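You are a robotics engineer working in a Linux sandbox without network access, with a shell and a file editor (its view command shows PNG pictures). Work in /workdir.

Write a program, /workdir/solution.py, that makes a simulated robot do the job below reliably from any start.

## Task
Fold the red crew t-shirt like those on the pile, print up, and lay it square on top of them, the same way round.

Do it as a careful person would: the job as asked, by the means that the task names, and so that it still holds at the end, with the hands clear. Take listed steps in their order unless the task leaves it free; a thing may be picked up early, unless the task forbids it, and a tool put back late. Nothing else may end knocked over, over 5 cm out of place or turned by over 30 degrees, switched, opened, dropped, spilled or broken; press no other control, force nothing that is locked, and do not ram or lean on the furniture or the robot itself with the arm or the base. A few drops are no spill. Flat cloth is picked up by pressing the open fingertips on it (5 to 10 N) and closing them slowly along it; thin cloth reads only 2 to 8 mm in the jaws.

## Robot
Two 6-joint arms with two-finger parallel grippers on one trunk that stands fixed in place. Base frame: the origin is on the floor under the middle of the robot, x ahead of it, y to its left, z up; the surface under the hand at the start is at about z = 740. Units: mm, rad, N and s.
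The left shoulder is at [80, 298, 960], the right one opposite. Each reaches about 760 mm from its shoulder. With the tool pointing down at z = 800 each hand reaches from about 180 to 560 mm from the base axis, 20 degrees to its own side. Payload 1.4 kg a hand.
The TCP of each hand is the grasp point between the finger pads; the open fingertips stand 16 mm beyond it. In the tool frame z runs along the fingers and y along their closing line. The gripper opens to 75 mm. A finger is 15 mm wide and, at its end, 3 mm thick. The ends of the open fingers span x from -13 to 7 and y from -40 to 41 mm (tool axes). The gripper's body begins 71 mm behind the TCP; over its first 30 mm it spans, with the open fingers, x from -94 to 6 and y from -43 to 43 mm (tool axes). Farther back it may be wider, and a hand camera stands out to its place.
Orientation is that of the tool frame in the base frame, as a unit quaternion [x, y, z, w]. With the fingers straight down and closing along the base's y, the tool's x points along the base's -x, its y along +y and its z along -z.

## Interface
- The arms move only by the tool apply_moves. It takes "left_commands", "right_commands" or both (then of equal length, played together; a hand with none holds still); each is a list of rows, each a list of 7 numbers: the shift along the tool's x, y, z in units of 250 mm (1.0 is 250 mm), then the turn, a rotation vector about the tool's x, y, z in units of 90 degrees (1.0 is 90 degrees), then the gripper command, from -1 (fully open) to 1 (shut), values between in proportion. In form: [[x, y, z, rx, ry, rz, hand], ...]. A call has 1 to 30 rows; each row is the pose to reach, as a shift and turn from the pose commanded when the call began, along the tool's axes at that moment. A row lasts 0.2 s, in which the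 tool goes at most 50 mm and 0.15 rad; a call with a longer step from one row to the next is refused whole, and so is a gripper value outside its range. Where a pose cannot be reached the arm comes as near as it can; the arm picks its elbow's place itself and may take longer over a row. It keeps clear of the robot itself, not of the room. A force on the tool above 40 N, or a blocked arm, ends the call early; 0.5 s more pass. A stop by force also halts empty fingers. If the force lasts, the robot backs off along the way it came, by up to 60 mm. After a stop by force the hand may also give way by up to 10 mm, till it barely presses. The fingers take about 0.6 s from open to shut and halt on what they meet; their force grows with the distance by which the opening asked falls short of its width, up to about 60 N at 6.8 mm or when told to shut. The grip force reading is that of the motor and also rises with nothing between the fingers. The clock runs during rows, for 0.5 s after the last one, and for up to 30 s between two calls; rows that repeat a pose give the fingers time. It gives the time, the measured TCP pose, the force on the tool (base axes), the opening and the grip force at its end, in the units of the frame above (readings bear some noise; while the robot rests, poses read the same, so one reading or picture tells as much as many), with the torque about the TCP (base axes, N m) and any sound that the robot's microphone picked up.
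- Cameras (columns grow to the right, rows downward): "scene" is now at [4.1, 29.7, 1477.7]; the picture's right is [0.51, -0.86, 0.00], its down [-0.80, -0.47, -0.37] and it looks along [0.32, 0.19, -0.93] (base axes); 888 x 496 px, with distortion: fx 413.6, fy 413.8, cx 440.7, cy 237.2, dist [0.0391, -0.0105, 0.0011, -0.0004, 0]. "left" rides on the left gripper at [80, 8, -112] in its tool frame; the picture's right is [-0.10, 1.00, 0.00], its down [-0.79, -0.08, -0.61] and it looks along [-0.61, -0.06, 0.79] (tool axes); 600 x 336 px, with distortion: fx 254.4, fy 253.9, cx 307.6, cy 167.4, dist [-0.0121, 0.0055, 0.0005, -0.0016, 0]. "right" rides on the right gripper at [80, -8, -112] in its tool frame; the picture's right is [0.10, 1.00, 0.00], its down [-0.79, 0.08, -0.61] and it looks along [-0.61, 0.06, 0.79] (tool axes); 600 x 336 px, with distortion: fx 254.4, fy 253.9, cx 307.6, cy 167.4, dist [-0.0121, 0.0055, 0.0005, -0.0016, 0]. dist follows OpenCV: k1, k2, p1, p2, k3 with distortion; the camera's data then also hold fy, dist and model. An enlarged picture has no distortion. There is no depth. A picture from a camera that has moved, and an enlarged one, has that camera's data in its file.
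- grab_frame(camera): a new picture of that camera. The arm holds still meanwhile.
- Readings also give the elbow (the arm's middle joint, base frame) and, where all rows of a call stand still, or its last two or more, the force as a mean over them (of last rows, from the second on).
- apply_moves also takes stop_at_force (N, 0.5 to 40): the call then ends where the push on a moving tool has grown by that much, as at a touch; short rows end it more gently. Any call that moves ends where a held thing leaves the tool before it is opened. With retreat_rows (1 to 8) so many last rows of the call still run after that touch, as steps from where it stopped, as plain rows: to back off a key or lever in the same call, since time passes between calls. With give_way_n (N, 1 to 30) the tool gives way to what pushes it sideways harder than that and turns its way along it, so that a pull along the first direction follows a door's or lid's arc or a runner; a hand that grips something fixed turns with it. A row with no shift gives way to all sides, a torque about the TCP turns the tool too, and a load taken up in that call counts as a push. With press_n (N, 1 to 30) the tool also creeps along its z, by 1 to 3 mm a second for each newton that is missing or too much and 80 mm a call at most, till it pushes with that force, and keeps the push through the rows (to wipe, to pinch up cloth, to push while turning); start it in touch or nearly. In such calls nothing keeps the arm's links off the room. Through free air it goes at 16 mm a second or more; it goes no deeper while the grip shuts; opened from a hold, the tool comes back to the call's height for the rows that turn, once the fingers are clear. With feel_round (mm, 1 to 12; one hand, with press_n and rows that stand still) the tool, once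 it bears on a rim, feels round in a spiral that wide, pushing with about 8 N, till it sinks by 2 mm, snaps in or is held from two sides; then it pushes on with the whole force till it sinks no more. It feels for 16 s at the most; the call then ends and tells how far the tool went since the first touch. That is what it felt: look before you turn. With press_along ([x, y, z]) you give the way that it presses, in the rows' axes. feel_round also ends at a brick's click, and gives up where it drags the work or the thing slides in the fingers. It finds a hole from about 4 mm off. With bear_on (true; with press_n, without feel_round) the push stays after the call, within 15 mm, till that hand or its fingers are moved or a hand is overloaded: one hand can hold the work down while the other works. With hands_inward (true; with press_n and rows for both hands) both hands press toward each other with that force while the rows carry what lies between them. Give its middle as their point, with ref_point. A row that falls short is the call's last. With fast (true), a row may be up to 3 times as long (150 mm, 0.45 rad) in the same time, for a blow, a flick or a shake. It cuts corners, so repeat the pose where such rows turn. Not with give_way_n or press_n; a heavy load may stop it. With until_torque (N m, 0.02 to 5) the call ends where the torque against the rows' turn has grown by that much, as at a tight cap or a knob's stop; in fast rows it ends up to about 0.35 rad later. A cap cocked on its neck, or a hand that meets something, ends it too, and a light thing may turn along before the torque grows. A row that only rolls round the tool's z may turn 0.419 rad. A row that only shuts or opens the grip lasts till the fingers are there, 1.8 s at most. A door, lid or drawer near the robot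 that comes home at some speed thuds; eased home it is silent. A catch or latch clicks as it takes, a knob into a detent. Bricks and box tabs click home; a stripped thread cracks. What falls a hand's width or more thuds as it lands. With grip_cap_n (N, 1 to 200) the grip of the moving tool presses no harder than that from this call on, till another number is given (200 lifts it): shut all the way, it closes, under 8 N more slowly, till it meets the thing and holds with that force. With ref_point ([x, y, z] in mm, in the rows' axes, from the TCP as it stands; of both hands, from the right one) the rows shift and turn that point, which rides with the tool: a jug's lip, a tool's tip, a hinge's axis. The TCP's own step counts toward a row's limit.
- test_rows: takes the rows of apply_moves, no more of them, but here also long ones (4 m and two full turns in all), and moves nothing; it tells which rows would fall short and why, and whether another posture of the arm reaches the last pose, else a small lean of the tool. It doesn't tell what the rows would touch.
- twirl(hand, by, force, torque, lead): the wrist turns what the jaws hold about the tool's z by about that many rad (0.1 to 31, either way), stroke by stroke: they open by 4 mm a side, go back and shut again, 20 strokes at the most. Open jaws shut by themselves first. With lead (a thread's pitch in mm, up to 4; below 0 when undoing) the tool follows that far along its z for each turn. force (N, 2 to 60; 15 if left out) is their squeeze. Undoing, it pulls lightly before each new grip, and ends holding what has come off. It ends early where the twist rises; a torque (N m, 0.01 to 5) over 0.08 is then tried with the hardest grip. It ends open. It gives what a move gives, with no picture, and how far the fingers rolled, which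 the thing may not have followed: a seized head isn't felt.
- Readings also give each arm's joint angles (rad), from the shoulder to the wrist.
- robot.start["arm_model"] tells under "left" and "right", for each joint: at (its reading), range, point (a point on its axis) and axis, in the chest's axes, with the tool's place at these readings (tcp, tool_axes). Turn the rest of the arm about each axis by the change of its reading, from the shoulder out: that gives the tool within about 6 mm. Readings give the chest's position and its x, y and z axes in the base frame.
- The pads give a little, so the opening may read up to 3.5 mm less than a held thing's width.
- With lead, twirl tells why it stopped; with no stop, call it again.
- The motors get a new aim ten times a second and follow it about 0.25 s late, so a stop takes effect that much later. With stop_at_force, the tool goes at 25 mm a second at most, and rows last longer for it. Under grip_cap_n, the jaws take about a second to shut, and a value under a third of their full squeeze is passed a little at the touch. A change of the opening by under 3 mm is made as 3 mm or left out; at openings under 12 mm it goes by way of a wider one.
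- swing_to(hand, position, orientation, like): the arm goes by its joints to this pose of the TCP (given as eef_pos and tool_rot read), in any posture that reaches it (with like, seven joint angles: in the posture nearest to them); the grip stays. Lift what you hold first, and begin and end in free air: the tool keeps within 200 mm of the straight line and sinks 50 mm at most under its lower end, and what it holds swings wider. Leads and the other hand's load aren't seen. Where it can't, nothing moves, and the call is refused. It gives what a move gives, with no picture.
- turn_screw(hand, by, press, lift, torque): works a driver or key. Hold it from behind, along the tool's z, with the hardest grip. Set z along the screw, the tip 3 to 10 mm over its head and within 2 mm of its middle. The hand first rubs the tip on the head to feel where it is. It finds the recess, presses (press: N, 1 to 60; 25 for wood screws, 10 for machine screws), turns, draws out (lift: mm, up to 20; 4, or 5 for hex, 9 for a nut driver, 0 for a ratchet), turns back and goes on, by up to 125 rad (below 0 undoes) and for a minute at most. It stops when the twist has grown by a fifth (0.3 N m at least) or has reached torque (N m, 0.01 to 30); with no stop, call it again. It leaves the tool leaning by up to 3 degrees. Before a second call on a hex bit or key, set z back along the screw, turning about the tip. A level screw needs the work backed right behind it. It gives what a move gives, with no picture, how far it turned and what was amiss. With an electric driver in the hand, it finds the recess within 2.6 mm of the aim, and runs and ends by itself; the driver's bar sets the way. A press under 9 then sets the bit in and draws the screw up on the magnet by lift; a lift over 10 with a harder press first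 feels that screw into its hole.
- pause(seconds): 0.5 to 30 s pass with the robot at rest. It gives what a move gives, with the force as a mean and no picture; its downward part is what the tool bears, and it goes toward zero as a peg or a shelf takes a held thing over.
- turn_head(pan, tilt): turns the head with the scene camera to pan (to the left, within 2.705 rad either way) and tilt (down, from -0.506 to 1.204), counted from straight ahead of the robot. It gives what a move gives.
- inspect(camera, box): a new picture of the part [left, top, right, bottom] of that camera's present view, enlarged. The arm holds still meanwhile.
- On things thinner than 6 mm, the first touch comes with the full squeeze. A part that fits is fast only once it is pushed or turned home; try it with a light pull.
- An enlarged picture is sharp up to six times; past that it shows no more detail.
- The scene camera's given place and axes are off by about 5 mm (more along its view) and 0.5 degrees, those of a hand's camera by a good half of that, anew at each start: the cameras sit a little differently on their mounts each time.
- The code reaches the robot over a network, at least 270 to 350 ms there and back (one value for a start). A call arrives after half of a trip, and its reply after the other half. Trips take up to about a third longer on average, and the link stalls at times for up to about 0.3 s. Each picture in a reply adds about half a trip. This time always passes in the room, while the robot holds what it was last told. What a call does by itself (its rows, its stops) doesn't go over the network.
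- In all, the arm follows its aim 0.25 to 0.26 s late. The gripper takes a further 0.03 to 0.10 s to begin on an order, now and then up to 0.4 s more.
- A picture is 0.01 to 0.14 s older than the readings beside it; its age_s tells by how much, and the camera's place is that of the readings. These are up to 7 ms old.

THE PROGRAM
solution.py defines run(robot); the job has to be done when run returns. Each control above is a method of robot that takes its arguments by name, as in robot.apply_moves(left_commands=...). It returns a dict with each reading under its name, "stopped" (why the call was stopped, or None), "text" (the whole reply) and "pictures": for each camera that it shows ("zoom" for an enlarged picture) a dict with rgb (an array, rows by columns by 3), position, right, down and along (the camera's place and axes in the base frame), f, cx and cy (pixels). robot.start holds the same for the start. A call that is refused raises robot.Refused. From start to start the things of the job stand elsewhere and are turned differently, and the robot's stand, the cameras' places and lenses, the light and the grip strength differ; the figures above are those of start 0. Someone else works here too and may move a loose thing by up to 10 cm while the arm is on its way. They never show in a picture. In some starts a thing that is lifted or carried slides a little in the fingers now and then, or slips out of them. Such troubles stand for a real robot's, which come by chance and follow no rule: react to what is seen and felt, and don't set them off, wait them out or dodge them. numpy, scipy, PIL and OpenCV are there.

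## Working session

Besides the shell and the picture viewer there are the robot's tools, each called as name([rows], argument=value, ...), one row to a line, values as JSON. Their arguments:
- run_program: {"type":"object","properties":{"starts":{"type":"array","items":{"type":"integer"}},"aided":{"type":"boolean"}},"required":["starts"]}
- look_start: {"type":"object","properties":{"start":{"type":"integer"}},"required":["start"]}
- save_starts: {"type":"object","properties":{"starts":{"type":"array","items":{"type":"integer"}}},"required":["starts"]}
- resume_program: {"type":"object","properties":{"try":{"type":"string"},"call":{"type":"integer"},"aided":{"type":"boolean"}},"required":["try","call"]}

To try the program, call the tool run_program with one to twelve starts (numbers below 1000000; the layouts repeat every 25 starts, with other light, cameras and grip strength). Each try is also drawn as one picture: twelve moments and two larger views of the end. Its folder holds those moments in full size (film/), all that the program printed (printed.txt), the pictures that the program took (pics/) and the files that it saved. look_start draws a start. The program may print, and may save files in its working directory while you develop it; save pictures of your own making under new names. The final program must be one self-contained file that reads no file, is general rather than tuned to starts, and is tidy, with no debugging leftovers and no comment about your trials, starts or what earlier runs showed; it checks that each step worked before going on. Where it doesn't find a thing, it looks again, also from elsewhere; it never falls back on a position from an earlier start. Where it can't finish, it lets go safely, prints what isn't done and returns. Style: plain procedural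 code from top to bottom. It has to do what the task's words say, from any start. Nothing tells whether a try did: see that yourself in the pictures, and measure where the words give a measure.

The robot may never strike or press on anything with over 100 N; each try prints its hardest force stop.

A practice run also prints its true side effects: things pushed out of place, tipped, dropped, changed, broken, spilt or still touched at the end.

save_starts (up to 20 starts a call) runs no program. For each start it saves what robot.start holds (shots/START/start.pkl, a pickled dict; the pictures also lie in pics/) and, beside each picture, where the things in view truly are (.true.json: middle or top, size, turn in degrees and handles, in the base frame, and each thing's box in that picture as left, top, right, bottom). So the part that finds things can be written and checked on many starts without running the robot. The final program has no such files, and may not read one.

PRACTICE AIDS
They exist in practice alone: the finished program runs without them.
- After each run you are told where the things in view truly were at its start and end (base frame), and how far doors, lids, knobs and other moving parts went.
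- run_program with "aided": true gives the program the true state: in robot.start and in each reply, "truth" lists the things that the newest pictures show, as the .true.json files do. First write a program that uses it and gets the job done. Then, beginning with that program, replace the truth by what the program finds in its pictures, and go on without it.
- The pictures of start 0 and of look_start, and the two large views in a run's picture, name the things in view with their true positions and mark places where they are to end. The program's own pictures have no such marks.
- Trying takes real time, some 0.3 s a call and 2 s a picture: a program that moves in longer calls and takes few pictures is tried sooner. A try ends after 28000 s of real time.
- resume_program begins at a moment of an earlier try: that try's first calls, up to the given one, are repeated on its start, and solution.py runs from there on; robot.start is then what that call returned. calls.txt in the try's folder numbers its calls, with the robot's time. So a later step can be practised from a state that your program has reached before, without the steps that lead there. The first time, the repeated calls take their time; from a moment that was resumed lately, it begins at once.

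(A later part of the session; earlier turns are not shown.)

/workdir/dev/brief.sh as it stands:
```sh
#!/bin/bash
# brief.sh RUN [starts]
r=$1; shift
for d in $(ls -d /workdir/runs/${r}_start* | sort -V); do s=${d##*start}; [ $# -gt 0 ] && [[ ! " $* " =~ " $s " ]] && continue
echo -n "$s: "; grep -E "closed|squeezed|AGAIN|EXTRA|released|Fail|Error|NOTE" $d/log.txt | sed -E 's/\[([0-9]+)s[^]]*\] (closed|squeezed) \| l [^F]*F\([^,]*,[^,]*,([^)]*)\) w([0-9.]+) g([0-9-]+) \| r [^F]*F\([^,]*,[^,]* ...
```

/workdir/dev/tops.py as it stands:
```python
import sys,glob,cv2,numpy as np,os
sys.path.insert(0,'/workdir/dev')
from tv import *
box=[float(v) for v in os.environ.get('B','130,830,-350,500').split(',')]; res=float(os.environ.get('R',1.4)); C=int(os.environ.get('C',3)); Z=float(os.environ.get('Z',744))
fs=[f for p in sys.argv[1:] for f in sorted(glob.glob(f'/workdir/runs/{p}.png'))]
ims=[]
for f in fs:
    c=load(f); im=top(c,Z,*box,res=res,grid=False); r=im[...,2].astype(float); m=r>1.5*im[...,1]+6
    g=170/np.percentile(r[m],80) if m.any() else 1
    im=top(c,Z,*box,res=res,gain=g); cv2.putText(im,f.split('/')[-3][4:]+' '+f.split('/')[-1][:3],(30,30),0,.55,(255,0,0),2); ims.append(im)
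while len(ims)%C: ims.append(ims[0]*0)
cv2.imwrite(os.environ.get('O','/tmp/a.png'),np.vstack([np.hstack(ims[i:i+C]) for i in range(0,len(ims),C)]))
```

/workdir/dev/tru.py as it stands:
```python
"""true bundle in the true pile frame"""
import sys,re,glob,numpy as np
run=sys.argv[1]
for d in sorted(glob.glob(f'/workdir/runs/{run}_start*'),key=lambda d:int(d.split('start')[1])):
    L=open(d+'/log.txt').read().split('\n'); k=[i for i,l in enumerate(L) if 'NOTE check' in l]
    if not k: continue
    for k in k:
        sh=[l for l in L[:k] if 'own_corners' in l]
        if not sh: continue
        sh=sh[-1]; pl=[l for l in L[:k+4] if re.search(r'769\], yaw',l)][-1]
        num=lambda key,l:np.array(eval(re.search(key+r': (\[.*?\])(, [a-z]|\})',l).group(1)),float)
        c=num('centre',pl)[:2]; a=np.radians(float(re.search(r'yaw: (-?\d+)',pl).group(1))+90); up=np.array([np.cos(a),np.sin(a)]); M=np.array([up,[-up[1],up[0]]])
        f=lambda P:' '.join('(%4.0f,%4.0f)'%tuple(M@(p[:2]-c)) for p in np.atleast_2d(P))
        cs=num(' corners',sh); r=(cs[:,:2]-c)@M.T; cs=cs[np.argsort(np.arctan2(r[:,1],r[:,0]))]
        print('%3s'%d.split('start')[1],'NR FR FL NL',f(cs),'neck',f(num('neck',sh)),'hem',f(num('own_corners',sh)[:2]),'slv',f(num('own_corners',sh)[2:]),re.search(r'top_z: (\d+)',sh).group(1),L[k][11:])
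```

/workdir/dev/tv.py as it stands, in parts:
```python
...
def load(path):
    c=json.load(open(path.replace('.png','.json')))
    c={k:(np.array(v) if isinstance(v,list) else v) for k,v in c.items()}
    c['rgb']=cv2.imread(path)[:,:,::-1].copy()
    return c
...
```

```bash
cd /workdir; cat dev/nth.py; ls runs/012_start5/pics; grep -v truth runs/012_start5/log.txt | cut -c1-170
```

```text
import sys,glob,os,subprocess
# usage: nth.py run 'starts' 'indices' [kind]
run,starts,idx=sys.argv[1:4]; kind=sys.argv[4] if len(sys.argv)>4 else 'zoom'
out=[]
ss=starts.split(',') if starts!='*' else sorted((d.split('start')[1] for d in glob.glob(f'/workdir/runs/{run}_start*')),key=lambda s:int(s.split('_')[0]))
for s in ss:
    fs=[f for f in sorted(glob.glob(f'/workdir/runs/{run}_start{s}/pics/*_{kind}.png')) if '/000_' not in f]
    for i in idx.split(','):
        out.append(fs[min(int(i),len(fs)-1)][len('/workdir/runs/'):-4])
subprocess.run(['python3','/workdir/dev/tops.py',*out])
000_left.json
000_left.png
000_right.json
000_right.png
000_scene.json
000_scene.png
003_scene.json
003_scene.png
004_zoom.json
004_zoom.png
008_zoom.json
008_zoom.png
015_scene.json
015_scene.png
022_zoom.json
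022_zoom.png
027_zoom.json
027_zoom.png
034_scene.json
034_scene.png
041_zoom.json
041_zoom.png
042_zoom.json
042_zoom.png
044_zoom.json
044_zoom.png
051_zoom.json
051_zoom.png
052_zoom.json
052_zoom.png
056_zoom.json
056_zoom.png
064_scene.json
064_scene.png
068_scene.json
068_scene.png
075_zoom.json
075_zoom.png
078_left.json
078_left.png
082_scene.json
082_scene.png
086_scene.json
086_scene.png
089_scene.json
089_scene.png
090_left.json
090_left.png
092_zoom.json
092_zoom.png
093_zoom.json
093_zoom.png
096_zoom.json
096_zoom.png
102_zoom.json
102_zoom.png
{'depth': 216, 'sway': 7, 'a': 46, 'stretch': 10, 'gyr': 1}
camera [ 156.66  406.    890.    162.03 -418.    890.  ] [ 0.11  0.41 -0.13  0.81 -0.09 -0.72] 0.7042224861030377
pile (([ 425.52, -432.91]), 12.241831346906919) 11.13670352414001
rumple [598.58  55.36] 4 creases 15180.0 shoulders 74.0 neck 94.0 seams 185.0
lengths [284.0, 305.0, 306.0] unevenness 5.06
NOTE spread True
pinch left [336. 259.] 4 4 0
pinch right [ 398. -190.] 4 4 7
[10s/15] hover | l (336,261,821) e(3,3,6) F(1,-0,1) w75.0 g0 | r (398,-193,822) e(3,-0,6) F(-3,0,1) w75.0 g0
disturbed 0.0
[13s/48] touched | l (328,261,756) e(2,2,4) F(-0,1,1) w75.0 g0 | r (396,-194,760) e(9,3,12) F(-0,0,4) w75.0 g0
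[16s/169] closed | l (327,251,755) e(9,-10,11) F(1,-1,7) w4.2 g56 | r (391,-184,760) e(9,15,19) F(-0,1,7) w5.5 g52
[18s/221] raised | l (332,252,774) e(-1,-7,-0) F(-0,-2,-2) w4.0 g56 | r (392,-184,776) e(-3,8,1) F(5,2,-2) w5.5 g52
[22s/365] hanging | l (679,276,1204) e(-5,1,-4) F(2,-1,1) w4.0 g56 | r (687,-158,1198) e(3,-0,-9) F(-8,-2,-5) w5.2 g51
[28s/507] down | l (250,273,773) e(2,-1,3) F(0,-2,1) w4.0 g56 | r (256,-147,772) e(8,5,2) F(2,0,-0) w5.2 g51
[38s/666] released | l (116,559,1003) e(0,0,0) F(0,-1,-0) w30.0 g0 | r (118,-557,999) e(0,0,0) F(-1,4,-3) w30.2 g0
pile (([ 425.52, -432.85]), 12.236725107749665) 11.618332151922223
rumple [504.02  63.87] 0 creases 268.0 shoulders 161.0 neck 189.0 seams 244.0
lengths [311.0, 304.0, 300.0] unevenness 0.3
NOTE halve
pinch left [332. 281.] 90 90 0
pinch right [ 330. -151.] 90 90 0
[45s/679] hover | l (336,279,820) e(4,2,5) F(-2,-1,1) w36.0 g0 | r (331,-154,818) e(1,0,2) F(-0,-0,2) w36.2 g0
disturbed 0.0
[48s/706] touched | l (332,278,756) e(7,-1,5) F(1,0,3) w36.0 g0 | r (326,-156,757) e(4,2,7) F(0,-0,4) w36.2 g0
[51s/781] closed | l (335,277,755) e(18,-3,11) F(-0,0,8) w3.2 g43 | r (327,-157,756) e(10,3,12) F(0,2,7) w2.8 g56
[52s/816] raised | l (333,275,774) e(1,-3,-0) F(1,1,-3) w3.0 g42 | r (329,-156,773) e(-1,-2,-1) F(0,-1,-1) w2.8 g56
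[56s/955] hanging | l (726,407,1130) e(-2,1,-11) F(-2,-1,-0) w3.0 g42 | r (689,-35,1131) e(-2,5,-8) F(4,3,0) w2.5 g56
[62s/1147] down | l (293,448,773) e(6,-0,3) F(1,-1,1) w3.0 g41 | r (252,11,776) e(4,6,6) F(0,0,1) w2.5 g56
[70s/1207] released | l (120,558,997) e(0,0,0) F(0,3,2) w30.0 g0 | r (120,-556,1002) e(0,0,0) F(-1,5,-2) w29.5 g0
pile (([ 425.6 , -433.08]), 11.709596908906283) 10.974679895251498
rumple [439.35 219.91] -4 creases 92.0 shoulders 169.0 neck 194.0 seams 245.0
lengths [165.0, 163.0, 161.0] unevenness 0.05
disturbed 0.0
NOTE slid [-15.  17.] 1
pile (([ 496.  , -265.76]), -37.09781296660387) 4.554490384894345
rumple [439.24 219.92] -4 creases 140.0 shoulders 169.0 neck 194.0 seams 246.0
lengths [166.0, 164.0, 160.0] unevenness 0.05
TARGET 496.0 -265.8 -37.09781296660387
pinch left [286.  94.] -20 -20 0
pinch right [563.  77.] 16 16 36
[95s/1281] hover | l (285,94,821) e(2,-1,6) F(-1,-0,1) w46.0 g0 | r (550,74,818) e(-2,0,3) F(-8,-7,-1) w58.5 g0
disturbed 0.0
   EXTRA None {'right hand out of reach, approached as far as the arm can': 'row 6 (row 6: the arm would meet the other arm; short by 14.0 mm and 0.035 rad)'}
[98s/1324] touched | l (284,95,762) e(0,0,0) F(-1,0,2) w46.0 g0 | r (555,77,769) e(0,0,0) F(-7,-5,3) w58.5 g0
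   EXTRA None {'right hand out of reach, approached as far as the arm can': 'row 1 (row 1: the arm would meet the other arm; short by 27.0 mm and 0.052 rad)'}
[99s/1367] closed | l (284,95,760) e(0,0,0) F(0,0,6) w46.0 g0 | r (555,79,769) e(0,0,0) F(4,3,5) w58.2 g0
[101s/1452] raised | l (280,100,764) e(-3,5,-10) F(-1,1,2) w2.8 g56 | r (550,76,769) e(-2,3,-5) F(6,6,3) w6.0 g45
[109s/1772] hanging | l (302,-276,1249) e(20,-7,-36) F(2,-0,0) w2.8 g56 | r (523,-435,1273) e(13,23,-18) F(-2,2,-0) w5.8 g43
[119s/2149] down | l (298,-260,813) e(12,-1,4) F(1,1,6) w2.8 g56 | r (518,-439,813) e(-1,6,3) F(2,2,4) w5.8 g43
[132s/2587] released | l (119,556,1009) e(0,0,0) F(-1,-3,-3) w29.8 g0 | r (121,-560,1028) e(0,0,-0) F(0,-1,1) w29.8 g0
NOTE check [-7.  4.] 2 [ 196. -198.  131. -162.]
[149s/2747] patted | l (606,145,865) e(0,4,6) F(2,0,0) w74.5 g0 | r (314,-281,861) e(-3,6,-4) F(-1,1,-2) w54.8 g0
[157s/2858] patted | l (606,145,865) e(0,4,6) F(2,0,0) w74.5 g0 | r (459,-90,863) e(-2,5,-2) F(6,3,0) w54.8 g0
[164s/2959] patted | l (606,145,865) e(0,4,6) F(1,-1,0) w74.5 g0 | r (334,-211,864) e(0,7,-2) F(0,-0,-1) w54.8 g0
NOTE check [-7.  4.] 2 [ 196. -199.  131. -162.]
disturbed 0.0
NOTE slid [ 14. -13.] -11
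```

View /workdir/runs/012_start5/pics/052_zoom.png

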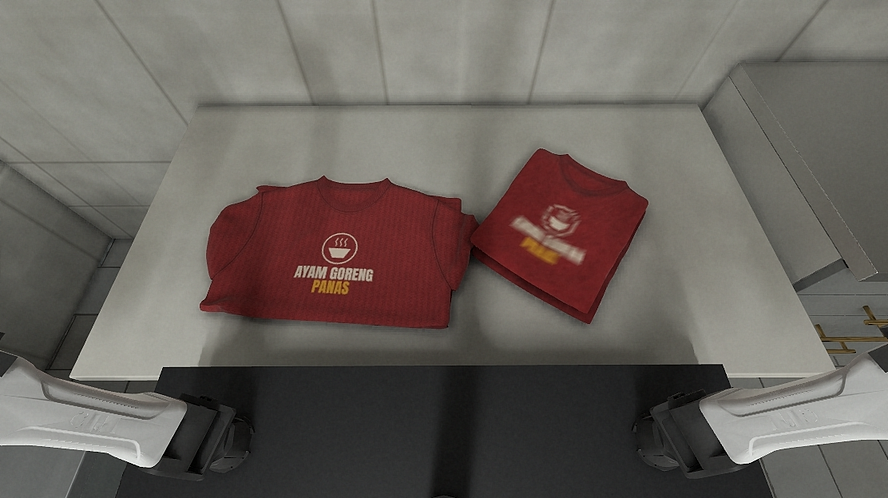

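```bash
cd /workdir; bash dev/brief.sh 012; for s in 1 2 3 4 5 6 8 9 10 11 14 19; do echo -n "$s "; grep -h lengths runs/012_start$s/log.txt | sed -n '2,3p' | tr '\n' ' '; grep -h raised runs/012_start$s/log.txt | sed -n 2p | grep -oE 'w[0-9.]+' | tr '\n' ' '; echo; done; python3 dev/tru.py 012
```

```text
1: NOTE spread True @17 4.1(6N,g59) 7.4(8N,g42) | NOTE halve @47 2.4(8N,g58) 0.0(11N,g42)    EXTRA stopped in row 2 (right hand): the held thing left the tool; the commanded pose is now the measured one {} @55 2.4(-0N,g58) 2.6(7N,g58) | NOTE slid [ 12. -13.] 2 @104 2.4(9N,g58) 5.3(10N,g55) | NOTE check [10.  4.] -1 [ 206. -196.  144. -148.] NOTE check [11.  6.] 0 [ 206. -196.  146. -149.] NOTE slid [ 0. -8.] 3 
2: NOTE spread True @17 3.0(12N,g59) 8.3(7N,g43) | NOTE halve @48 2.5(9N,g59) 0.6(7N,g40) @56 2.4(0N,g59) 3.0(10N,g59) | NOTE slid [-8. 10.] 0 @104 4.6(10N,g58) 5.8(10N,g46) | NOTE check [-0. -5.] 2 [ 191. -201.  137. -148.] NOTE check [-0. -4.] 2 [ 191. -201.  138. -149.] NOTE slid [11. -8.] -1 
3: NOTE spread True @19 3.8(6N,g19) 8.3(7N,g43) | NOTE halve @48 1.8(10N,g38) 2.7(7N,g43) | NOTE slid [-20.   4.] -1 @103 4.2(8N,g50) 7.8(9N,g8) | NOTE check [-5. -1.] 1 [ 184. -201.  137. -157.] NOTE check [-4.  0.] 1 [ 184. -201.  137. -160.] NOTE slid [24. -2.] -2 
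4: NOTE spread True @17 3.8(11N,g58) 9.2(9N,g40) | NOTE halve @52 2.0(8N,g58) 2.0(10N,g58) | NOTE slid [-2.  6.] 0 @101 3.4(7N,g44) 4.3(8N,g56) | NOTE check [12. -9.] -3 [ 214. -201.  139. -148.] NOTE the shirt lies folded on the pile, but stands out beyond it NOTE check [12. -8.] -3 [ 215. -201.  139. -149.] NOTE slid [ 5. -5.] -3 
5: NOTE spread True @16 4.2(7N,g56) 5.5(7N,g52) | NOTE halve @51 3.2(8N,g43) 2.8(7N,g56) | NOTE slid [-15.  17.] 1    EXTRA None {'right hand out of reach, approached as far as the arm can': 'row 6 (row 6: the arm would meet the other arm; short by 14.0 mm and 0.03    EXTRA None {'right hand out of reach, approached as far as the arm can': 'row 1 (row 1: the arm would meet the other arm; short by 27.0 mm and 0.05 @99 46.0(6N,g0) 58.2(5N,g0) | NOTE check [-7.  4.] 2 [ 196. -198.  131. -162.] NOTE check [-7.  4.] 2 [ 196. -199.  131. -162.] NOTE slid [ 14. -13.] -11 
6: NOTE spread True @19 3.6(6N,g50) 8.0(5N,g18) | NOTE halve @52 2.0(8N,g48) 3.2(9N,g33) | NOTE slid [-14.  17.] 3 @104 8.4(11N,g5) 3.6(8N,g50) @115 3.2(-1N,g32) 7.2(9N,g12) | NOTE check [  7. -10.] 1 [ 198. -201.  137. -160.] NOTE check [ 6. -9.] 0 [ 198. -201.  138. -164.]    EXTRA stopped in row 27 (right hand): the force on the tool passed its limit at 40 N (the readings are from after the stop); the commanded pose is  NOTE slid [19.  9.] -5 
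8: NOTE spread True @16 3.2(4N,g54) 7.0(8N,g44) | NOTE halve @45 2.0(7N,g54) 2.8(7N,g54) | NOTE slid [1. 4.] 5 @93 3.6(8N,g54) 4.8(9N,g47) | NOTE check [-10.   1.] 5 [ 189. -196.  139. -145.] NOTE check [-10.   2.] 4 [ 189. -196.  139. -146.] NOTE slid [-32.  -6.] -3 NOTE slid [-7. -2.] 0 
9: NOTE spread True @17 4.0(7N,g51) 7.3(7N,g43) | NOTE halve @48 2.0(7N,g51) 2.6(8N,g51) | NOTE slid [3. 8.] 2 @96 4.6(11N,g46) 4.3(9N,g51) | NOTE check [ 7. -0.] -3 [ 195. -200.  141. -143.] NOTE check [7. 1.] -3 [ 192. -200.  141. -143.] NOTE slid [  2. -14.] 0 
10: NOTE spread True @17 4.1(8N,g54) 6.8(8N,g44) | NOTE halve @52 2.0(10N,g53) 3.4(9N,g54) | NOTE slid [-4.  7.] 0 @100 3.7(8N,g44) 4.1(8N,g47) | NOTE check [-12.  -6.] 3 [ 180. -199.  138. -150.] NOTE check [-11.  -6.] 3 [ 179. -199.  139. -151.] NOTE slid [  1. -10.] -4 
11: NOTE spread True @17 4.0(5N,g59) 7.5(7N,g42) | NOTE halve @46 2.0(8N,g58) 2.5(8N,g59) | NOTE slid [-1. 14.] 1 @94 2.9(8N,g59) 3.6(10N,g54)    EXTRA None {'right hand out of reach, approached as far as the arm can': 'row 7 (row 7: the arm would meet the other arm; short by 14.0 mm and 0.03    EXTRA None {'right hand out of reach, approached as far as the arm can': 'row 1 (row 1: the arm would meet the other arm; short by 29.0 mm and 0.07 @101 2.7(-1N,g59) 62.8(5N,g0) | NOTE check [  7. -14.] 3 [ 209. -201.  139. -156.] NOTE check [  7. -13.] 3 [ 210. -201.  139. -158.] NOTE slid [ 4. -3.] -1 
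14: NOTE spread True @18 4.0(8N,g48) 3.4(6N,g52) | NOTE halve @52 2.7(8N,g52) 0.0(8N,g24) @60 2.7(-1N,g52) 1.1(9N,g52) | NOTE slid [-13.  14.] -3 @109 4.0(8N,g52) 7.6(9N,g43) | NOTE check [-11.   6.] 9 [ 180. -201.  137. -146.] NOTE check [-14.   8.] 10 [ 179. -201.  137. -146.] NOTE slid [ -2. -25.] -9 
19: NOTE spread True @16 3.6(6N,g59) 7.0(9N,g42) | NOTE halve @49 1.8(10N,g60) 3.6(8N,g51) | NOTE slid [-16.  12.] 2 @99 4.7(9N,g52) 5.5(9N,g49) | NOTE check [-3. -6.] -2 [ 188. -203.  138. -152.] NOTE check [-3. -5.] -1 [ 186. -203.  138. -153.] NOTE slid [30. -8.] 1 
1 lengths [306.0, 312.0, 301.0] unevenness 0.27 lengths [163.0, 163.0, 164.0] unevenness 0.14 w2.4 w0.0 
2 lengths [304.0, 298.0, 297.0] unevenness 0.4 lengths [165.0, 165.0, 165.0] unevenness 0.14 w2.4 w0.5 
3 lengths [299.0, 302.0, 305.0] unevenness 0.2 lengths [171.0, 173.0, 175.0] unevenness 0.0 w1.8 w2.5 
4 lengths [308.0, 311.0, 311.0] unevenness 0.15 lengths [175.0, 181.0, 182.0] unevenness 0.1 w2.0 w2.0 
5 lengths [311.0, 304.0, 300.0] unevenness 0.3 lengths [165.0, 163.0, 161.0] unevenness 0.05 w3.0 w2.8 
6 lengths [311.0, 317.0, 318.0] unevenness 0.35 lengths [177.0, 180.0, 179.0] unevenness 0.3 w2.0 w3.2 
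8 lengths [310.0, 305.0, 308.0] unevenness 0.35 lengths [175.0, 177.0, 173.0] unevenness 0.56 w2.0 w2.8 
9 lengths [311.0, 304.0, 315.0] unevenness 0.15 lengths [173.0, 175.0, 169.0] unevenness 0.21 w2.0 w2.6 
10 lengths [308.0, 307.0, 307.0] unevenness 0.2 lengths [169.0, 167.0, 172.0] unevenness 0.05 w2.0 w3.1 
11 lengths [314.0, 304.0, 292.0] unevenness 0.23 lengths [170.0, 169.0, 168.0] unevenness 0.36 w1.8 w2.5 
14 lengths [314.0, 297.0, 286.0] unevenness 0.55 lengths [147.0, 154.0, 164.0] unevenness 0.23 w2.7 w0.0 
19 lengths [310.0, 303.0, 300.0] unevenness 0.15 lengths [168.0, 170.0, 171.0] unevenness 0.25 w1.8 w3.6 
  1 NR FR FL NL (-160,-110) ( 147,-130) ( 175, 132) (-150, 116) neck ( 168,  -4) hem ( 168,  21) ( 140, -80) slv (  40,  56) (  58, -63) 822 [10.  4.] -1 [ 206. -196.  144. -148.]
  1 NR FR FL NL (-161,-108) ( 137,-141) ( 175, 132) (-149, 120) neck ( 169,  -3) hem ( 169,  21) ( 140, -80) slv (  40,  56) (  58, -63) 818 [11.  6.] 0 [ 206. -196.  146. -149.]
  2 NR FR FL NL (-170,-128) ( 154,-127) ( 151, 135) (-176, 109) neck ( 166,   1) hem ( 143,  28) ( 134, -32) slv (  34,  55) (  40, -82) 817 [-0. -5.] 2 [ 191. -201.  137. -148.]
  2 NR FR FL NL (-171,-132) ( 147,-136) ( 151, 137) (-175, 114) neck ( 166,   1) hem ( 143,  28) ( 134, -32) slv (  34,  55) (  40, -82) 810 [-0. -4.] 2 [ 191. -201.  138. -149.]
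  3 NR FR FL NL (-179,-146) ( 146,-131) ( 151, 123) (-181, 105) neck ( 161,   0) hem ( 105,  -9) (  97, -87) slv (  22,  29) (  28,-100) 828 [-5. -1.] 1 [ 184. -201.  137. -157.]
  3 NR FR FL NL (-180,-145) ( 145,-133) ( 151, 123) (-184, 107) neck ( 161,   0) hem ( 105,  -9) (  97, -87) slv (  22,  29) (  28,-100) 819 [-4.  0.] 1 [ 184. -201.  137. -160.]
  4 NR FR FL NL (-188,-124) ( 144,-137) ( 172, 117) (-167, 108) neck ( 183, -20) hem ( 132,  -5) ( 120, -57) slv (  39,  50) (  57, -76) 819 [12. -9.] -3 [ 214. -201.  139. -148.]
  4 NR FR FL NL (-187,-125) ( 144,-140) ( 172, 117) (-168, 109) neck ( 182, -20) hem ( 132,  -5) ( 120, -57) slv (  39,  50) (  57, -76) 818 [12. -8.] -3 [ 215. -201.  139. -149.]
  5 NR FR FL NL (-185, -86) ( 117,-144) ( 153, 116) (-162, 111) neck ( 153,   7) hem ( 156, -12) ( 131, -45) slv (  48,  58) (  27,-108) 828 [-7.  4.] 2 [ 196. -198.  131. -162.]
  5 NR FR FL NL (-184, -86) ( 117,-146) ( 153, 117) (-162, 113) neck ( 153,   7) hem ( 156, -12) ( 131, -45) slv (  48,  58) (  29,-108) 819 [-7.  4.] 2 [ 196. -199.  131. -162.]
  6 NR FR FL NL (-176,-124) ( 151,-142) ( 159, 116) (-163, 116) neck ( 171, -22) hem ( 128,  17) (  71,-127) slv (  54,  26) (  50, -79) 828 [  7. -10.] 1 [ 198. -201.  137. -160.]
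  6 NR FR FL NL (-178,-126) ( 144,-159) ( 159, 117) (-162, 118) neck ( 172, -20) hem ( 128,  17) (  71,-128) slv (  54,  26) (  50, -79) 812 [ 6. -9.] 0 [ 198. -201.  138. -164.]
  8 NR FR FL NL (-162,-130) ( 142,-123) ( 141, 136) (-179, 118) neck ( 163, -10) hem ( 119,  27) ( 127, -47) slv (  16,  45) (  41, -71) 825 [-10.   1.] 5 [ 189. -196.  139. -145.]
  8 NR FR FL NL (-175,-121) ( 145,-125) ( 142, 136) (-178, 117) neck ( 163, -10) hem ( 119,  27) ( 127, -47) slv (  16,  45) (  42, -70) 814 [-10.   2.] 4 [ 189. -196.  139. -146.]
  9 NR FR FL NL (-171,-119) ( 145,-126) ( 144, 137) (-176, 118) neck ( 166,  -8) hem (  69,  -9) (  79, -10) slv (  28,  55) (  38, -76) 833 [ 7. -0.] -3 [ 195. -200.  141. -143.]
  9 NR FR FL NL (-172,-120) ( 145,-127) ( 144, 137) (-179, 122) neck ( 166,  -8) hem (  69,  -9) (  79, -10) slv (  28,  54) (  38, -76) 824 [7. 1.] -3 [ 192. -200.  141. -143.]
 10 NR FR FL NL (-176,-129) ( 142,-126) ( 140, 135) (-191, 117) neck ( 153,   3) hem ( 105,  11) ( 122, -57) slv (  28,  53) (  16, -71) 822 [-12.  -6.] 3 [ 180. -199.  138. -150.]
 10 NR FR FL NL (-168,-141) ( 142,-128) ( 141, 136) (-190, 121) neck ( 153,   3) hem ( 105,  11) ( 122, -57) slv (  28,  53) (  16, -71) 814 [-11.  -6.] 3 [ 179. -199.  139. -151.]
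 11 NR FR FL NL (-170,-115) ( 146,-148) ( 155, 120) (-163, 114) neck ( 176,  -5) hem ( 149,  16) ( 130, -58) slv (  46,  31) (  34, -66) 831 [  7. -14.] 3 [ 209. -201.  139. -156.]
 11 NR FR FL NL (-173,-116) ( 146,-148) ( 154, 121) (-164, 114) neck ( 176,  -6) hem ( 149,  16) ( 130, -58) slv (  46,  31) (  34, -66) 818 [  7. -13.] 3 [ 210. -201.  139. -158.]
 14 NR FR FL NL (-152,-126) ( 143,-114) ( 152, 112) (-176,  99) neck ( 141,  31) hem (  86, -68) ( 106,-109) slv (  31,  29) ( -10,-105) 834 [-11.   6.] 9 [ 180. -201.  137. -146.]
 14 NR FR FL NL (-152,-130) ( 147,-115) ( 129, 133) (-178, 102) neck ( 141,  32) hem (  85, -67) ( 105,-100) slv (  31,  30) ( -10,-105) 824 [-14.   8.] 10 [ 179. -201.  137. -146.]
 19 NR FR FL NL (-179,-128) ( 146,-135) ( 153, 127) (-172, 121) neck ( 163, -16) hem ( 133,  33) ( 128, -58) slv (  32,  44) (  44, -77) 821 [-3. -6.] -2 [ 188. -203.  138. -152.]
 19 NR FR FL NL (-181,-130) ( 141,-151) ( 153, 127) (-170, 125) neck ( 164, -16) hem ( 133,  33) ( 128, -58) slv (  32,  44) (  44, -77) 809 [-3. -5.] -1 [ 186. -203.  138. -153.]
```

```bash
cd /workdir; R=1.3 C=4 python3 dev/fin.py 012 1,2,3,4,5,6,8,9,10,11,14,19 -4
```

```text
(no output)
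```

View /tmp/a.png

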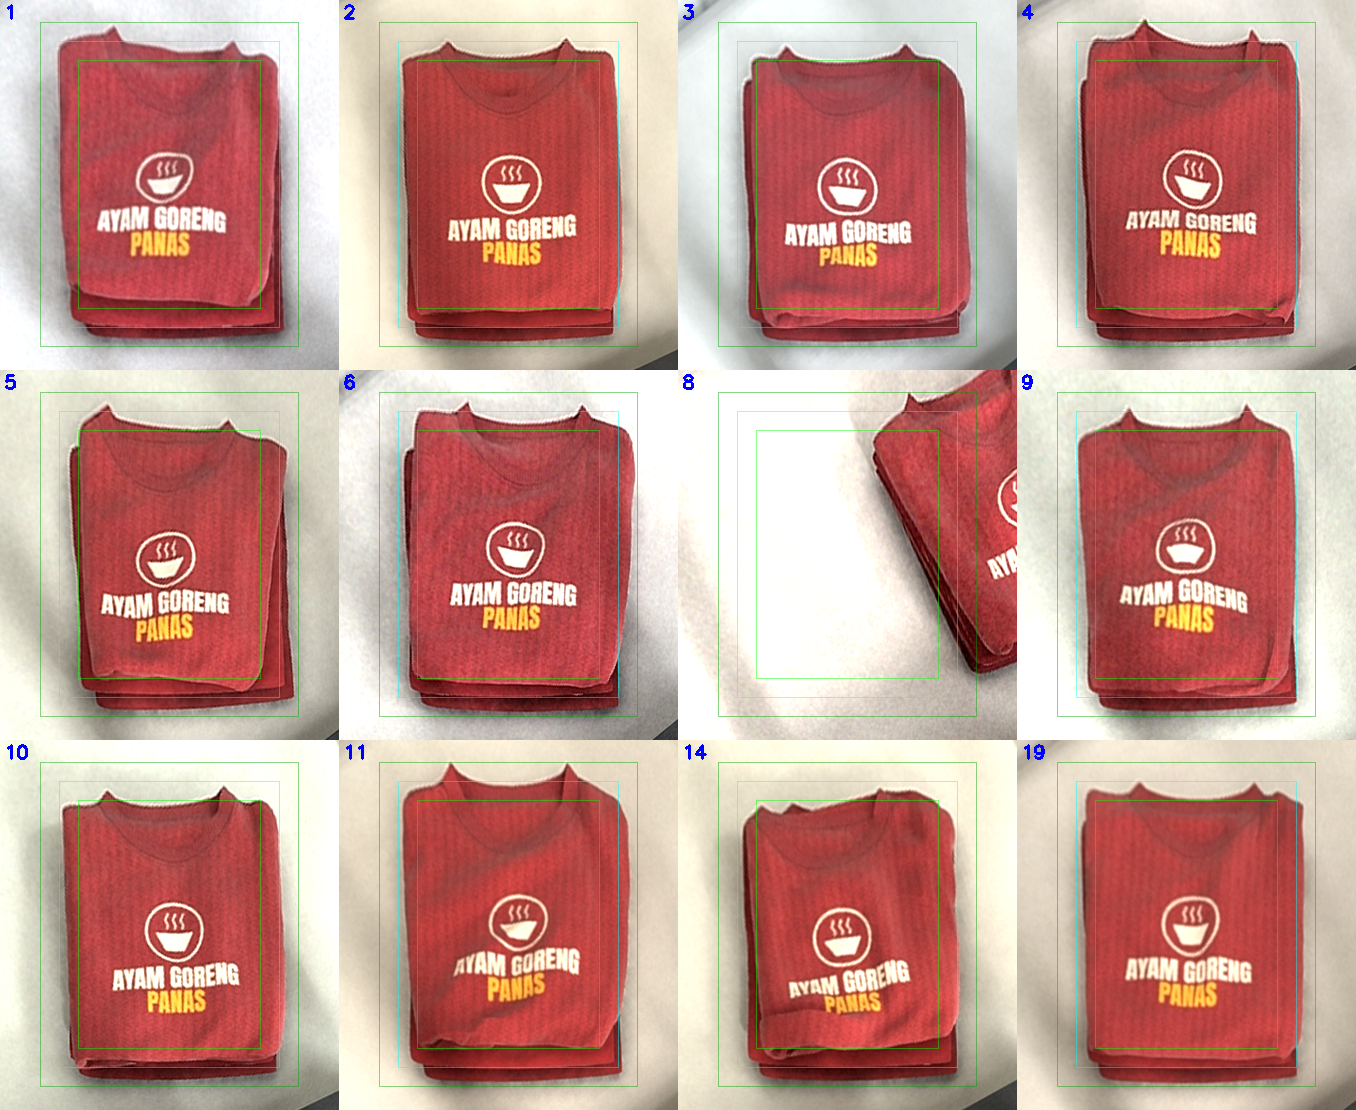

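```bash
cd /workdir; ls shots/0 shots/0/pics; python3 -c "
import json
for t in json.load(open('shots/0/pics/000_scene.true.json')) if isinstance(json.load(open('shots/0/pics/000_scene.true.json')),list) else json.load(open('shots/0/pics/000_scene.true.json')).items(): print(t)"; grep own_corners runs/012_start2/log.txt | tail -2
```

```text
shots/0:
pics
start.pkl

shots/0/pics:
000_left.json
000_left.png
000_left.true.json
000_right.json
000_right.png
000_right.true.json
000_scene.json
000_scene.png
000_scene.true.json
('time_s', 0.0)
('things', [{'name': 'red crew t-shirt', 'centre': [478.0, 155.0, 757.0], 'corners': [[365.0, -91.0, 749.0], [689.0, 52.0, 754.0], [595.0, 341.0, 746.0], [270.0, 361.0, 746.0]], 'top_z': 803.0, 'own_corners': [[236.0, 265.0, 742.0], [375.0, -86.0, 742.0], [610.0, -15.0, 766.0], [487.0, 338.0, 753.0]], 'lies_open': 0.45, 'neck': [653.0, 185.0, 742.0], 'box': [365, 63, 614, 254]}, {'name': 'folded crew t-shirt', 'centre': [536.0, -340.0, 769.0], 'size': [286.0, 372.0, 20.0], 'yaw': -80.0, 'tilt': 0, 'foot_top_z': [760.0, 779.0], 'box': [677, 153, 857, 361]}, {'name': 'folded crew t-shirt', 'centre': [538.0, -327.0, 749.0], 'size': [286.0, 372.0, 20.0], 'yaw': -83.0, 'tilt': 0, 'foot_top_z': [736.0, 762.0], 'box': [663, 158, 834, 367]}])
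   truth {centre: [455, -227, 790], corners: [[545, -412, 791], [664, -166, 791], [358, -49, 797], [258, -273, 797]], top_z: 810, own_corners: [[610, -261, 781], [577, -312, 781], [523, -190, 790], [471, -317, 780]], neck: [620, -295, 781]}
   truth {centre: [435, -347, 790], corners: [[310, -505, 798], [621, -434, 791], [559, -168, 790], [247, -269, 797]], top_z: 810, own_corners: [[577, -276, 781], [583, -336, 781], [464, -276, 790], [504, -407, 780]], neck: [607, -296, 781]}
```

```bash
cd /workdir; cat dev/tops.py; for s in 1 2 14 4; do grep -v truth runs/012_start$s/log.txt | sed -n '/NOTE halve/,/hanging/p' | cut -c1-170; done; B=150,760,-330,460 R=1.6 C=3 python3 dev/nth.py 012 1,2,14,4,6,19 2
```

```text
import sys,glob,cv2,numpy as np,os
sys.path.insert(0,'/workdir/dev')
from tv import *
box=[float(v) for v in os.environ.get('B','130,830,-350,500').split(',')]; res=float(os.environ.get('R',1.4)); C=int(os.environ.get('C',3)); Z=float(os.environ.get('Z',744))
fs=[f for p in sys.argv[1:] for f in sorted(glob.glob(f'/workdir/runs/{p}.png'))]
ims=[]
for f in fs:
    c=load(f); im=top(c,Z,*box,res=res,grid=False); r=im[...,2].astype(float); m=r>1.5*im[...,1]+6
    g=170/np.percentile(r[m],80) if m.any() else 1
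    im=top(c,Z,*box,res=res,gain=g); cv2.putText(im,f.split('/')[-3][4:]+' '+f.split('/')[-1][:3],(30,30),0,.55,(255,0,0),2); ims.append(im)
while len(ims)%C: ims.append(ims[0]*0)
cv2.imwrite(os.environ.get('O','/tmp/a.png'),np.vstack([np.hstack(ims[i:i+C]) for i in range(0,len(ims),C)]))
NOTE halve
pinch left [338. 279.] 88 88 0
pinch right [ 324. -149.] 88 88 0
[41s/658] hover | l (340,276,820) e(2,-1,4) F(1,0,1) w36.0 g0 | r (328,-151,821) e(4,1,5) F(0,-0,1) w36.0 g0
disturbed 0.0
[44s/686] touched | l (336,276,759) e(6,-1,8) F(-2,-0,5) w36.0 g0 | r (324,-152,759) e(7,4,8) F(-1,0,3) w35.8 g0
[47s/754] closed | l (340,276,758) e(14,-3,12) F(0,-0,8) w2.4 g58 | r (320,-154,758) e(10,6,16) F(1,1,11) w0.0 g42
   EXTRA stopped in row 2 (right hand): the held thing left the tool; the commanded pose is now the measured one {}
[48s/783] raised | l (337,274,773) e(0,0,0) F(0,0,-1) w2.4 g58 | r (324,-152,775) e(0,0,0) F(1,0,-1) w0.0 g42
pinch right [ 324. -144.] 88 88 0
[50s/817] hover | l (337,274,773) e(0,-0,0) F(-0,-0,-1) w2.4 g58 | r (325,-149,814) e(1,-2,-2) F(-1,-1,-1) w40.8 g0
[52s/858] touched | l (337,274,773) e(0,-0,0) F(0,-0,0) w2.4 g58 | r (323,-148,759) e(6,3,8) F(1,0,7) w40.8 g0
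[55s/952] closed | l (337,274,773) e(0,-0,0) F(0,1,-0) w2.4 g58 | r (322,-150,758) e(8,3,12) F(-1,0,7) w2.6 g58
[56s/1000] raised | l (337,274,773) e(0,-0,0) F(0,-0,-1) w2.4 g58 | r (322,-148,772) e(-2,-1,-3) F(-1,0,-0) w2.6 g58
[60s/1161] hanging | l (726,400,1135) e(-3,-1,-6) F(-10,-3,-6) w2.2 g58 | r (689,-30,1124) e(-2,5,-15) F(-6,-2,-3) w2.4 g58
NOTE halve
pinch left [329. 357.] 89 89 0
pinch right [323. -71.] 89 89 0
[43s/662] hover | l (329,356,822) e(-0,1,7) F(1,-1,3) w36.0 g0 | r (321,-74,822) e(-2,1,6) F(2,-0,3) w35.8 g0
disturbed 0.0
[46s/688] touched | l (323,354,758) e(2,0,7) F(2,1,1) w36.0 g0 | r (319,-74,759) e(3,7,10) F(-2,-3,5) w35.8 g0
[48s/787] closed | l (322,352,757) e(9,0,14) F(-1,0,9) w2.5 g59 | r (320,-75,759) e(9,9,17) F(-1,0,7) w0.6 g40
[50s/859] raised | l (326,353,776) e(-3,-2,2) F(-0,0,-1) w2.4 g59 | r (320,-75,774) e(-2,-0,-0) F(-0,0,-2) w0.5 g39
pinch right [323. -66.] 89 89 0
[51s/939] hover | l (326,353,776) e(-3,-2,2) F(0,-0,-1) w2.4 g59 | r (323,-70,818) e(0,-0,2) F(-1,-1,-4) w40.6 g0
[53s/1003] touched | l (326,353,776) e(-2,-2,2) F(-0,0,0) w2.4 g59 | r (321,-68,759) e(5,7,10) F(0,-1,5) w40.6 g1
[56s/1106] closed | l (327,353,776) e(-2,-2,2) F(-0,1,0) w2.4 g59 | r (320,-70,759) e(9,10,18) F(1,1,10) w3.0 g59
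[58s/1144] raised | l (327,353,776) e(-2,-2,2) F(-0,0,0) w2.4 g59 | r (322,-68,774) e(-1,2,-1) F(-1,-1,-1) w3.0 g59
[62s/1279] hanging | l (724,404,1136) e(-5,1,-4) F(6,1,2) w2.2 g59 | r (683,-29,1133) e(-8,8,-6) F(-7,-3,-4) w2.9 g58
NOTE halve
pinch left [330. 342.] 92 92 0
pinch right [343. -88.] 92 92 0
[43s/600] hover | l (334,335,817) e(4,-4,2) F(1,1,2) w36.0 g0 | r (345,-93,818) e(2,-2,2) F(-1,-0,1) w36.4 g0
disturbed 0.0
[46s/629] touched | l (330,336,756) e(7,-3,5) F(0,-1,5) w36.0 g0 | r (339,-93,757) e(4,3,8) F(1,-1,1) w36.4 g0
[52s/794] closed | l (329,335,756) e(11,-3,9) F(-0,0,8) w2.7 g52 | r (339,-94,754) e(12,8,17) F(1,2,8) w0.0 g24
[53s/836] raised | l (332,335,772) e(1,-4,-2) F(-2,-1,-1) w2.7 g52 | r (340,-94,774) e(-3,-4,-1) F(-2,-2,-0) w0.0 g24
pinch right [343. -83.] 92 92 0
[55s/870] hover | l (332,335,772) e(1,-4,-2) F(-0,0,-0) w2.7 g52 | r (341,-89,816) e(-2,-3,-0) F(0,-0,-2) w40.9 g0
[57s/938] touched | l (332,335,772) e(1,-4,-2) F(-0,-0,-0) w2.7 g52 | r (338,-88,757) e(2,3,8) F(1,-1,3) w40.9 g0
[60s/1029] closed | l (332,335,772) e(1,-4,-2) F(0,1,-1) w2.7 g52 | r (339,-90,754) e(11,6,17) F(2,0,9) w1.1 g52
[61s/1077] raised | l (332,335,772) e(1,-4,-2) F(0,-0,-1) w2.7 g52 | r (341,-89,773) e(-2,-3,-2) F(-1,-0,-1) w1.1 g52
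[65s/1195] hanging | l (727,403,1130) e(-1,-0,-10) F(-9,-2,-4) w2.5 g52 | r (689,-30,1126) e(-2,6,-13) F(-8,-4,-4) w1.1 g52
NOTE halve
pinch left [331. 317.] 90 90 0
pinch right [ 330. -115.] 90 90 0
[47s/824] hover | l (330,312,819) e(-1,-2,3) F(-0,-0,2) w35.5 g0 | r (331,-119,818) e(1,-1,2) F(-2,-2,2) w36.4 g0
disturbed 0.0
[50s/857] touched | l (325,311,756) e(2,-3,5) F(1,0,3) w35.5 g0 | r (329,-120,758) e(6,2,8) F(1,1,3) w36.4 g0
[52s/957] closed | l (323,310,756) e(8,-4,12) F(0,0,8) w2.0 g58 | r (326,-122,757) e(11,5,17) F(2,2,10) w2.0 g58
[54s/1014] raised | l (329,312,774) e(-2,-2,-0) F(3,0,-2) w2.0 g58 | r (329,-120,773) e(-0,-2,-2) F(1,1,-0) w2.0 g58
[58s/1162] hanging | l (727,404,1128) e(-2,-2,-12) F(-10,-3,-5) w2.0 g58 | r (688,-38,1130) e(-3,2,-8) F(-8,-4,-5) w2.0 g58
```

View /tmp/a.png

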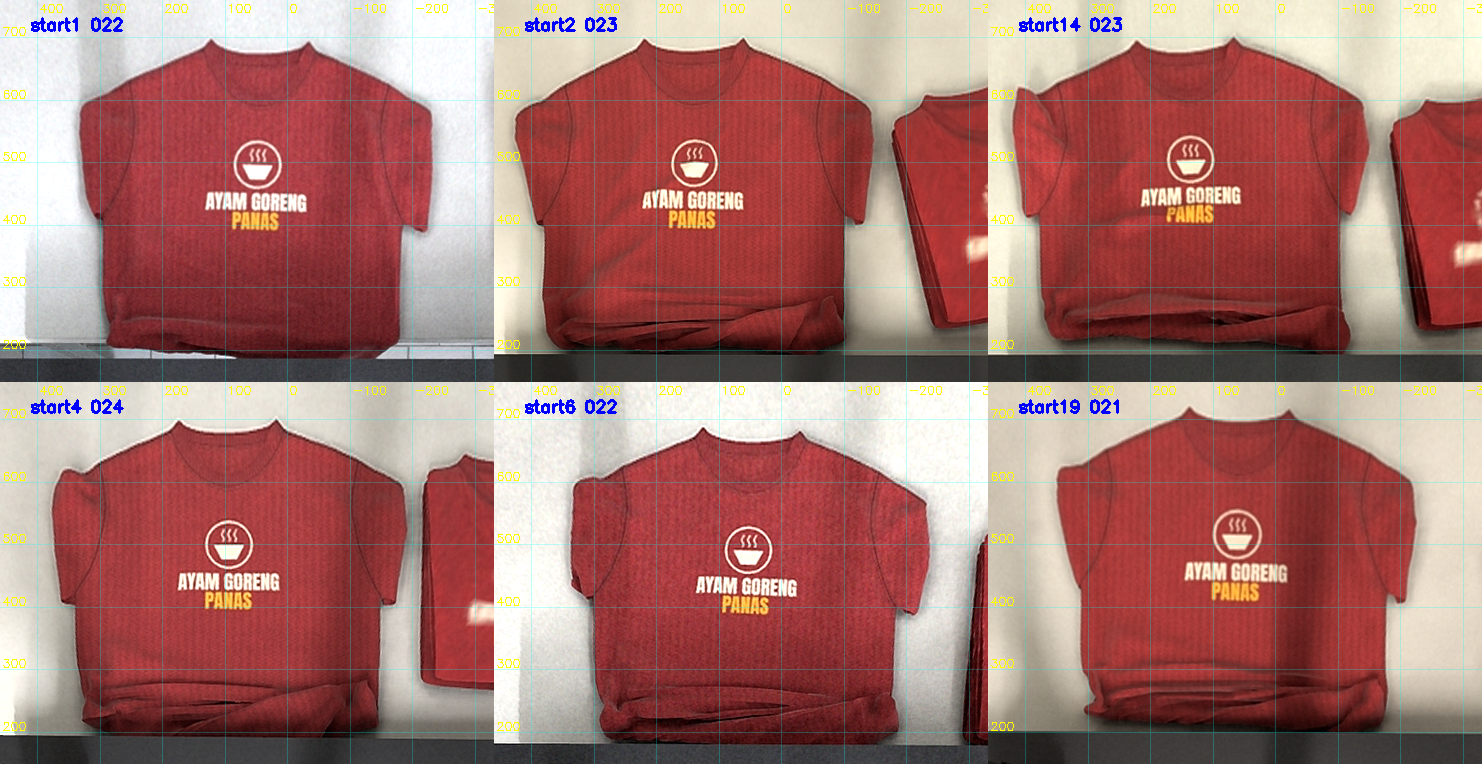

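```bash
cd /workdir; for s in 1 2 3 4 5 6 8 9 10 11 14 19; do echo -n "$s: "; grep -E "truth \{centre: \[[0-9]+, -?[0-9]+, 7[0-9]+\], yaw" runs/012_start$s/log.txt | sed -E 's/.*\[(.*), (.*), (.*)\], yaw: (-?[0-9]+).*/\1,\2,\3@\4/' | paste -d' ' - - | uniq | tr '\n' '|'; echo; done; ls runs/012_start14/film; tail -12 runs/012_start14/calls.txt | cut -c1-200
```

```text
1: 532,-471,749@-92 527,-475,769@-89|527,-475,769@-89 532,-471,749@-92|553,-298,769@-130 546,-303,749@-128|
2: 433,-337,769@-75 433,-330,749@-78|433,-337,769@-75 433,-337,769@-75|433,-330,749@-78 433,-337,769@-75|433,-337,769@-75 433,-337,769@-75|433,-337,769@-75 433,-330,749@-78|469,-226,769@-115 465,-222,749@-114|
3: 393,-484,769@-72 393,-482,749@-74|393,-482,749@-74 393,-484,769@-72|393,-484,769@-72 393,-482,749@-74|497,-283,769@-128 486,-282,749@-127|486,-282,749@-127 497,-283,769@-128|497,-283,769@-128 486,-282,749@-127|486,-282,749@-127 497,-283,769@-128|497,-283,769@-128 486,-282,749@-127|423,-478,769@-73 421,-484,749@-73|
4: 458,-343,749@-91 452,-348,769@-88|452,-348,769@-88 458,-343,749@-91|495,-260,769@-118 489,-258,749@-117|
5: 424,-433,769@-77 425,-424,749@-80|425,-424,749@-80 424,-433,769@-77|424,-433,769@-77 425,-424,749@-80|496,-268,769@-126 484,-268,749@-125|493,-279,769@-125 482,-280,749@-124|482,-280,749@-124 493,-279,769@-125|493,-279,769@-125 482,-280,749@-124|482,-280,749@-124 493,-279,769@-125|493,-279,769@-125 482,-280,749@-124|448,-435,769@-87 451,-422,749@-92|
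6: 359,-440,769@-93 364,-440,749@-95|364,-440,749@-95 359,-440,769@-93|359,-440,769@-93 364,-440,749@-95|364,-440,749@-95 359,-440,769@-93|359,-440,769@-93 364,-440,749@-95|487,-271,769@-129 474,-272,749@-129|474,-272,749@-129 487,-271,769@-129|487,-271,769@-129 474,-272,749@-129|474,-272,749@-129 487,-271,769@-129|487,-271,769@-129 474,-272,749@-129|384,-419,769@-98 384,-425,749@-100|
8: 478,-509,769@-95 483,-512,749@-98|483,-512,749@-98 478,-509,769@-95|478,-509,769@-95 483,-512,749@-98|483,-512,749@-98 478,-509,769@-95|478,-509,769@-95 483,-512,749@-98|509,-281,769@-123 504,-285,749@-125|449,-504,769@-97 454,-515,749@-99|472,-500,769@-97 478,-511,749@-99|
9: 519,-341,749@-94 513,-342,769@-91|513,-342,769@-91 519,-341,749@-94|539,-258,769@-121 533,-258,749@-120|
10: 448,-310,749@-85 446,-322,769@-82|446,-322,769@-82 448,-310,749@-85|472,-230,769@-115 468,-227,749@-114|
11: 482,-359,749@-97 478,-356,769@-95|478,-356,769@-95 482,-359,749@-97|514,-263,769@-127 505,-264,749@-126|
14: 422,-346,769@-80 424,-334,749@-82|424,-334,749@-82 422,-346,769@-80|422,-346,769@-80 424,-334,749@-82|424,-334,749@-82 422,-346,769@-80|422,-346,769@-80 424,-334,749@-82|465,-222,769@-119 458,-221,749@-117|458,-221,749@-117 465,-222,769@-119|465,-222,769@-119 458,-221,749@-117|423,-358,769@-89 431,-302,749@-100|
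19: 381,-511,769@-75 381,-504,749@-78|381,-504,749@-78 381,-511,769@-75|381,-511,769@-75 381,-504,749@-78|497,-274,769@-126 486,-273,749@-125|486,-273,749@-125 497,-274,769@-126|497,-274,769@-126 486,-273,749@-125|486,-273,749@-125 497,-274,769@-126|497,-274,769@-126 486,-273,749@-125|413,-502,769@-74 411,-506,749@-75|
00_0s.png
01_11s.png
02_24s.png
03_41s.png
04_65s.png
05_79s.png
06_96s.png
07_118s.png
08_129s.png
09_158s.png
10_174s.png
11_203s.png
72 174.1 s grab_frame
73 174.6 s grab_frame
74 181.1 s apply_moves
75 181.5 s inspect
76 182.2 s inspect
77 186.8 s apply_moves
78 187.2 s inspect
79 193.2 s apply_moves
80 194.5 s apply_moves
81 196.3 s apply_moves
82 201.8 s apply_moves
83 202.2 s inspect
```

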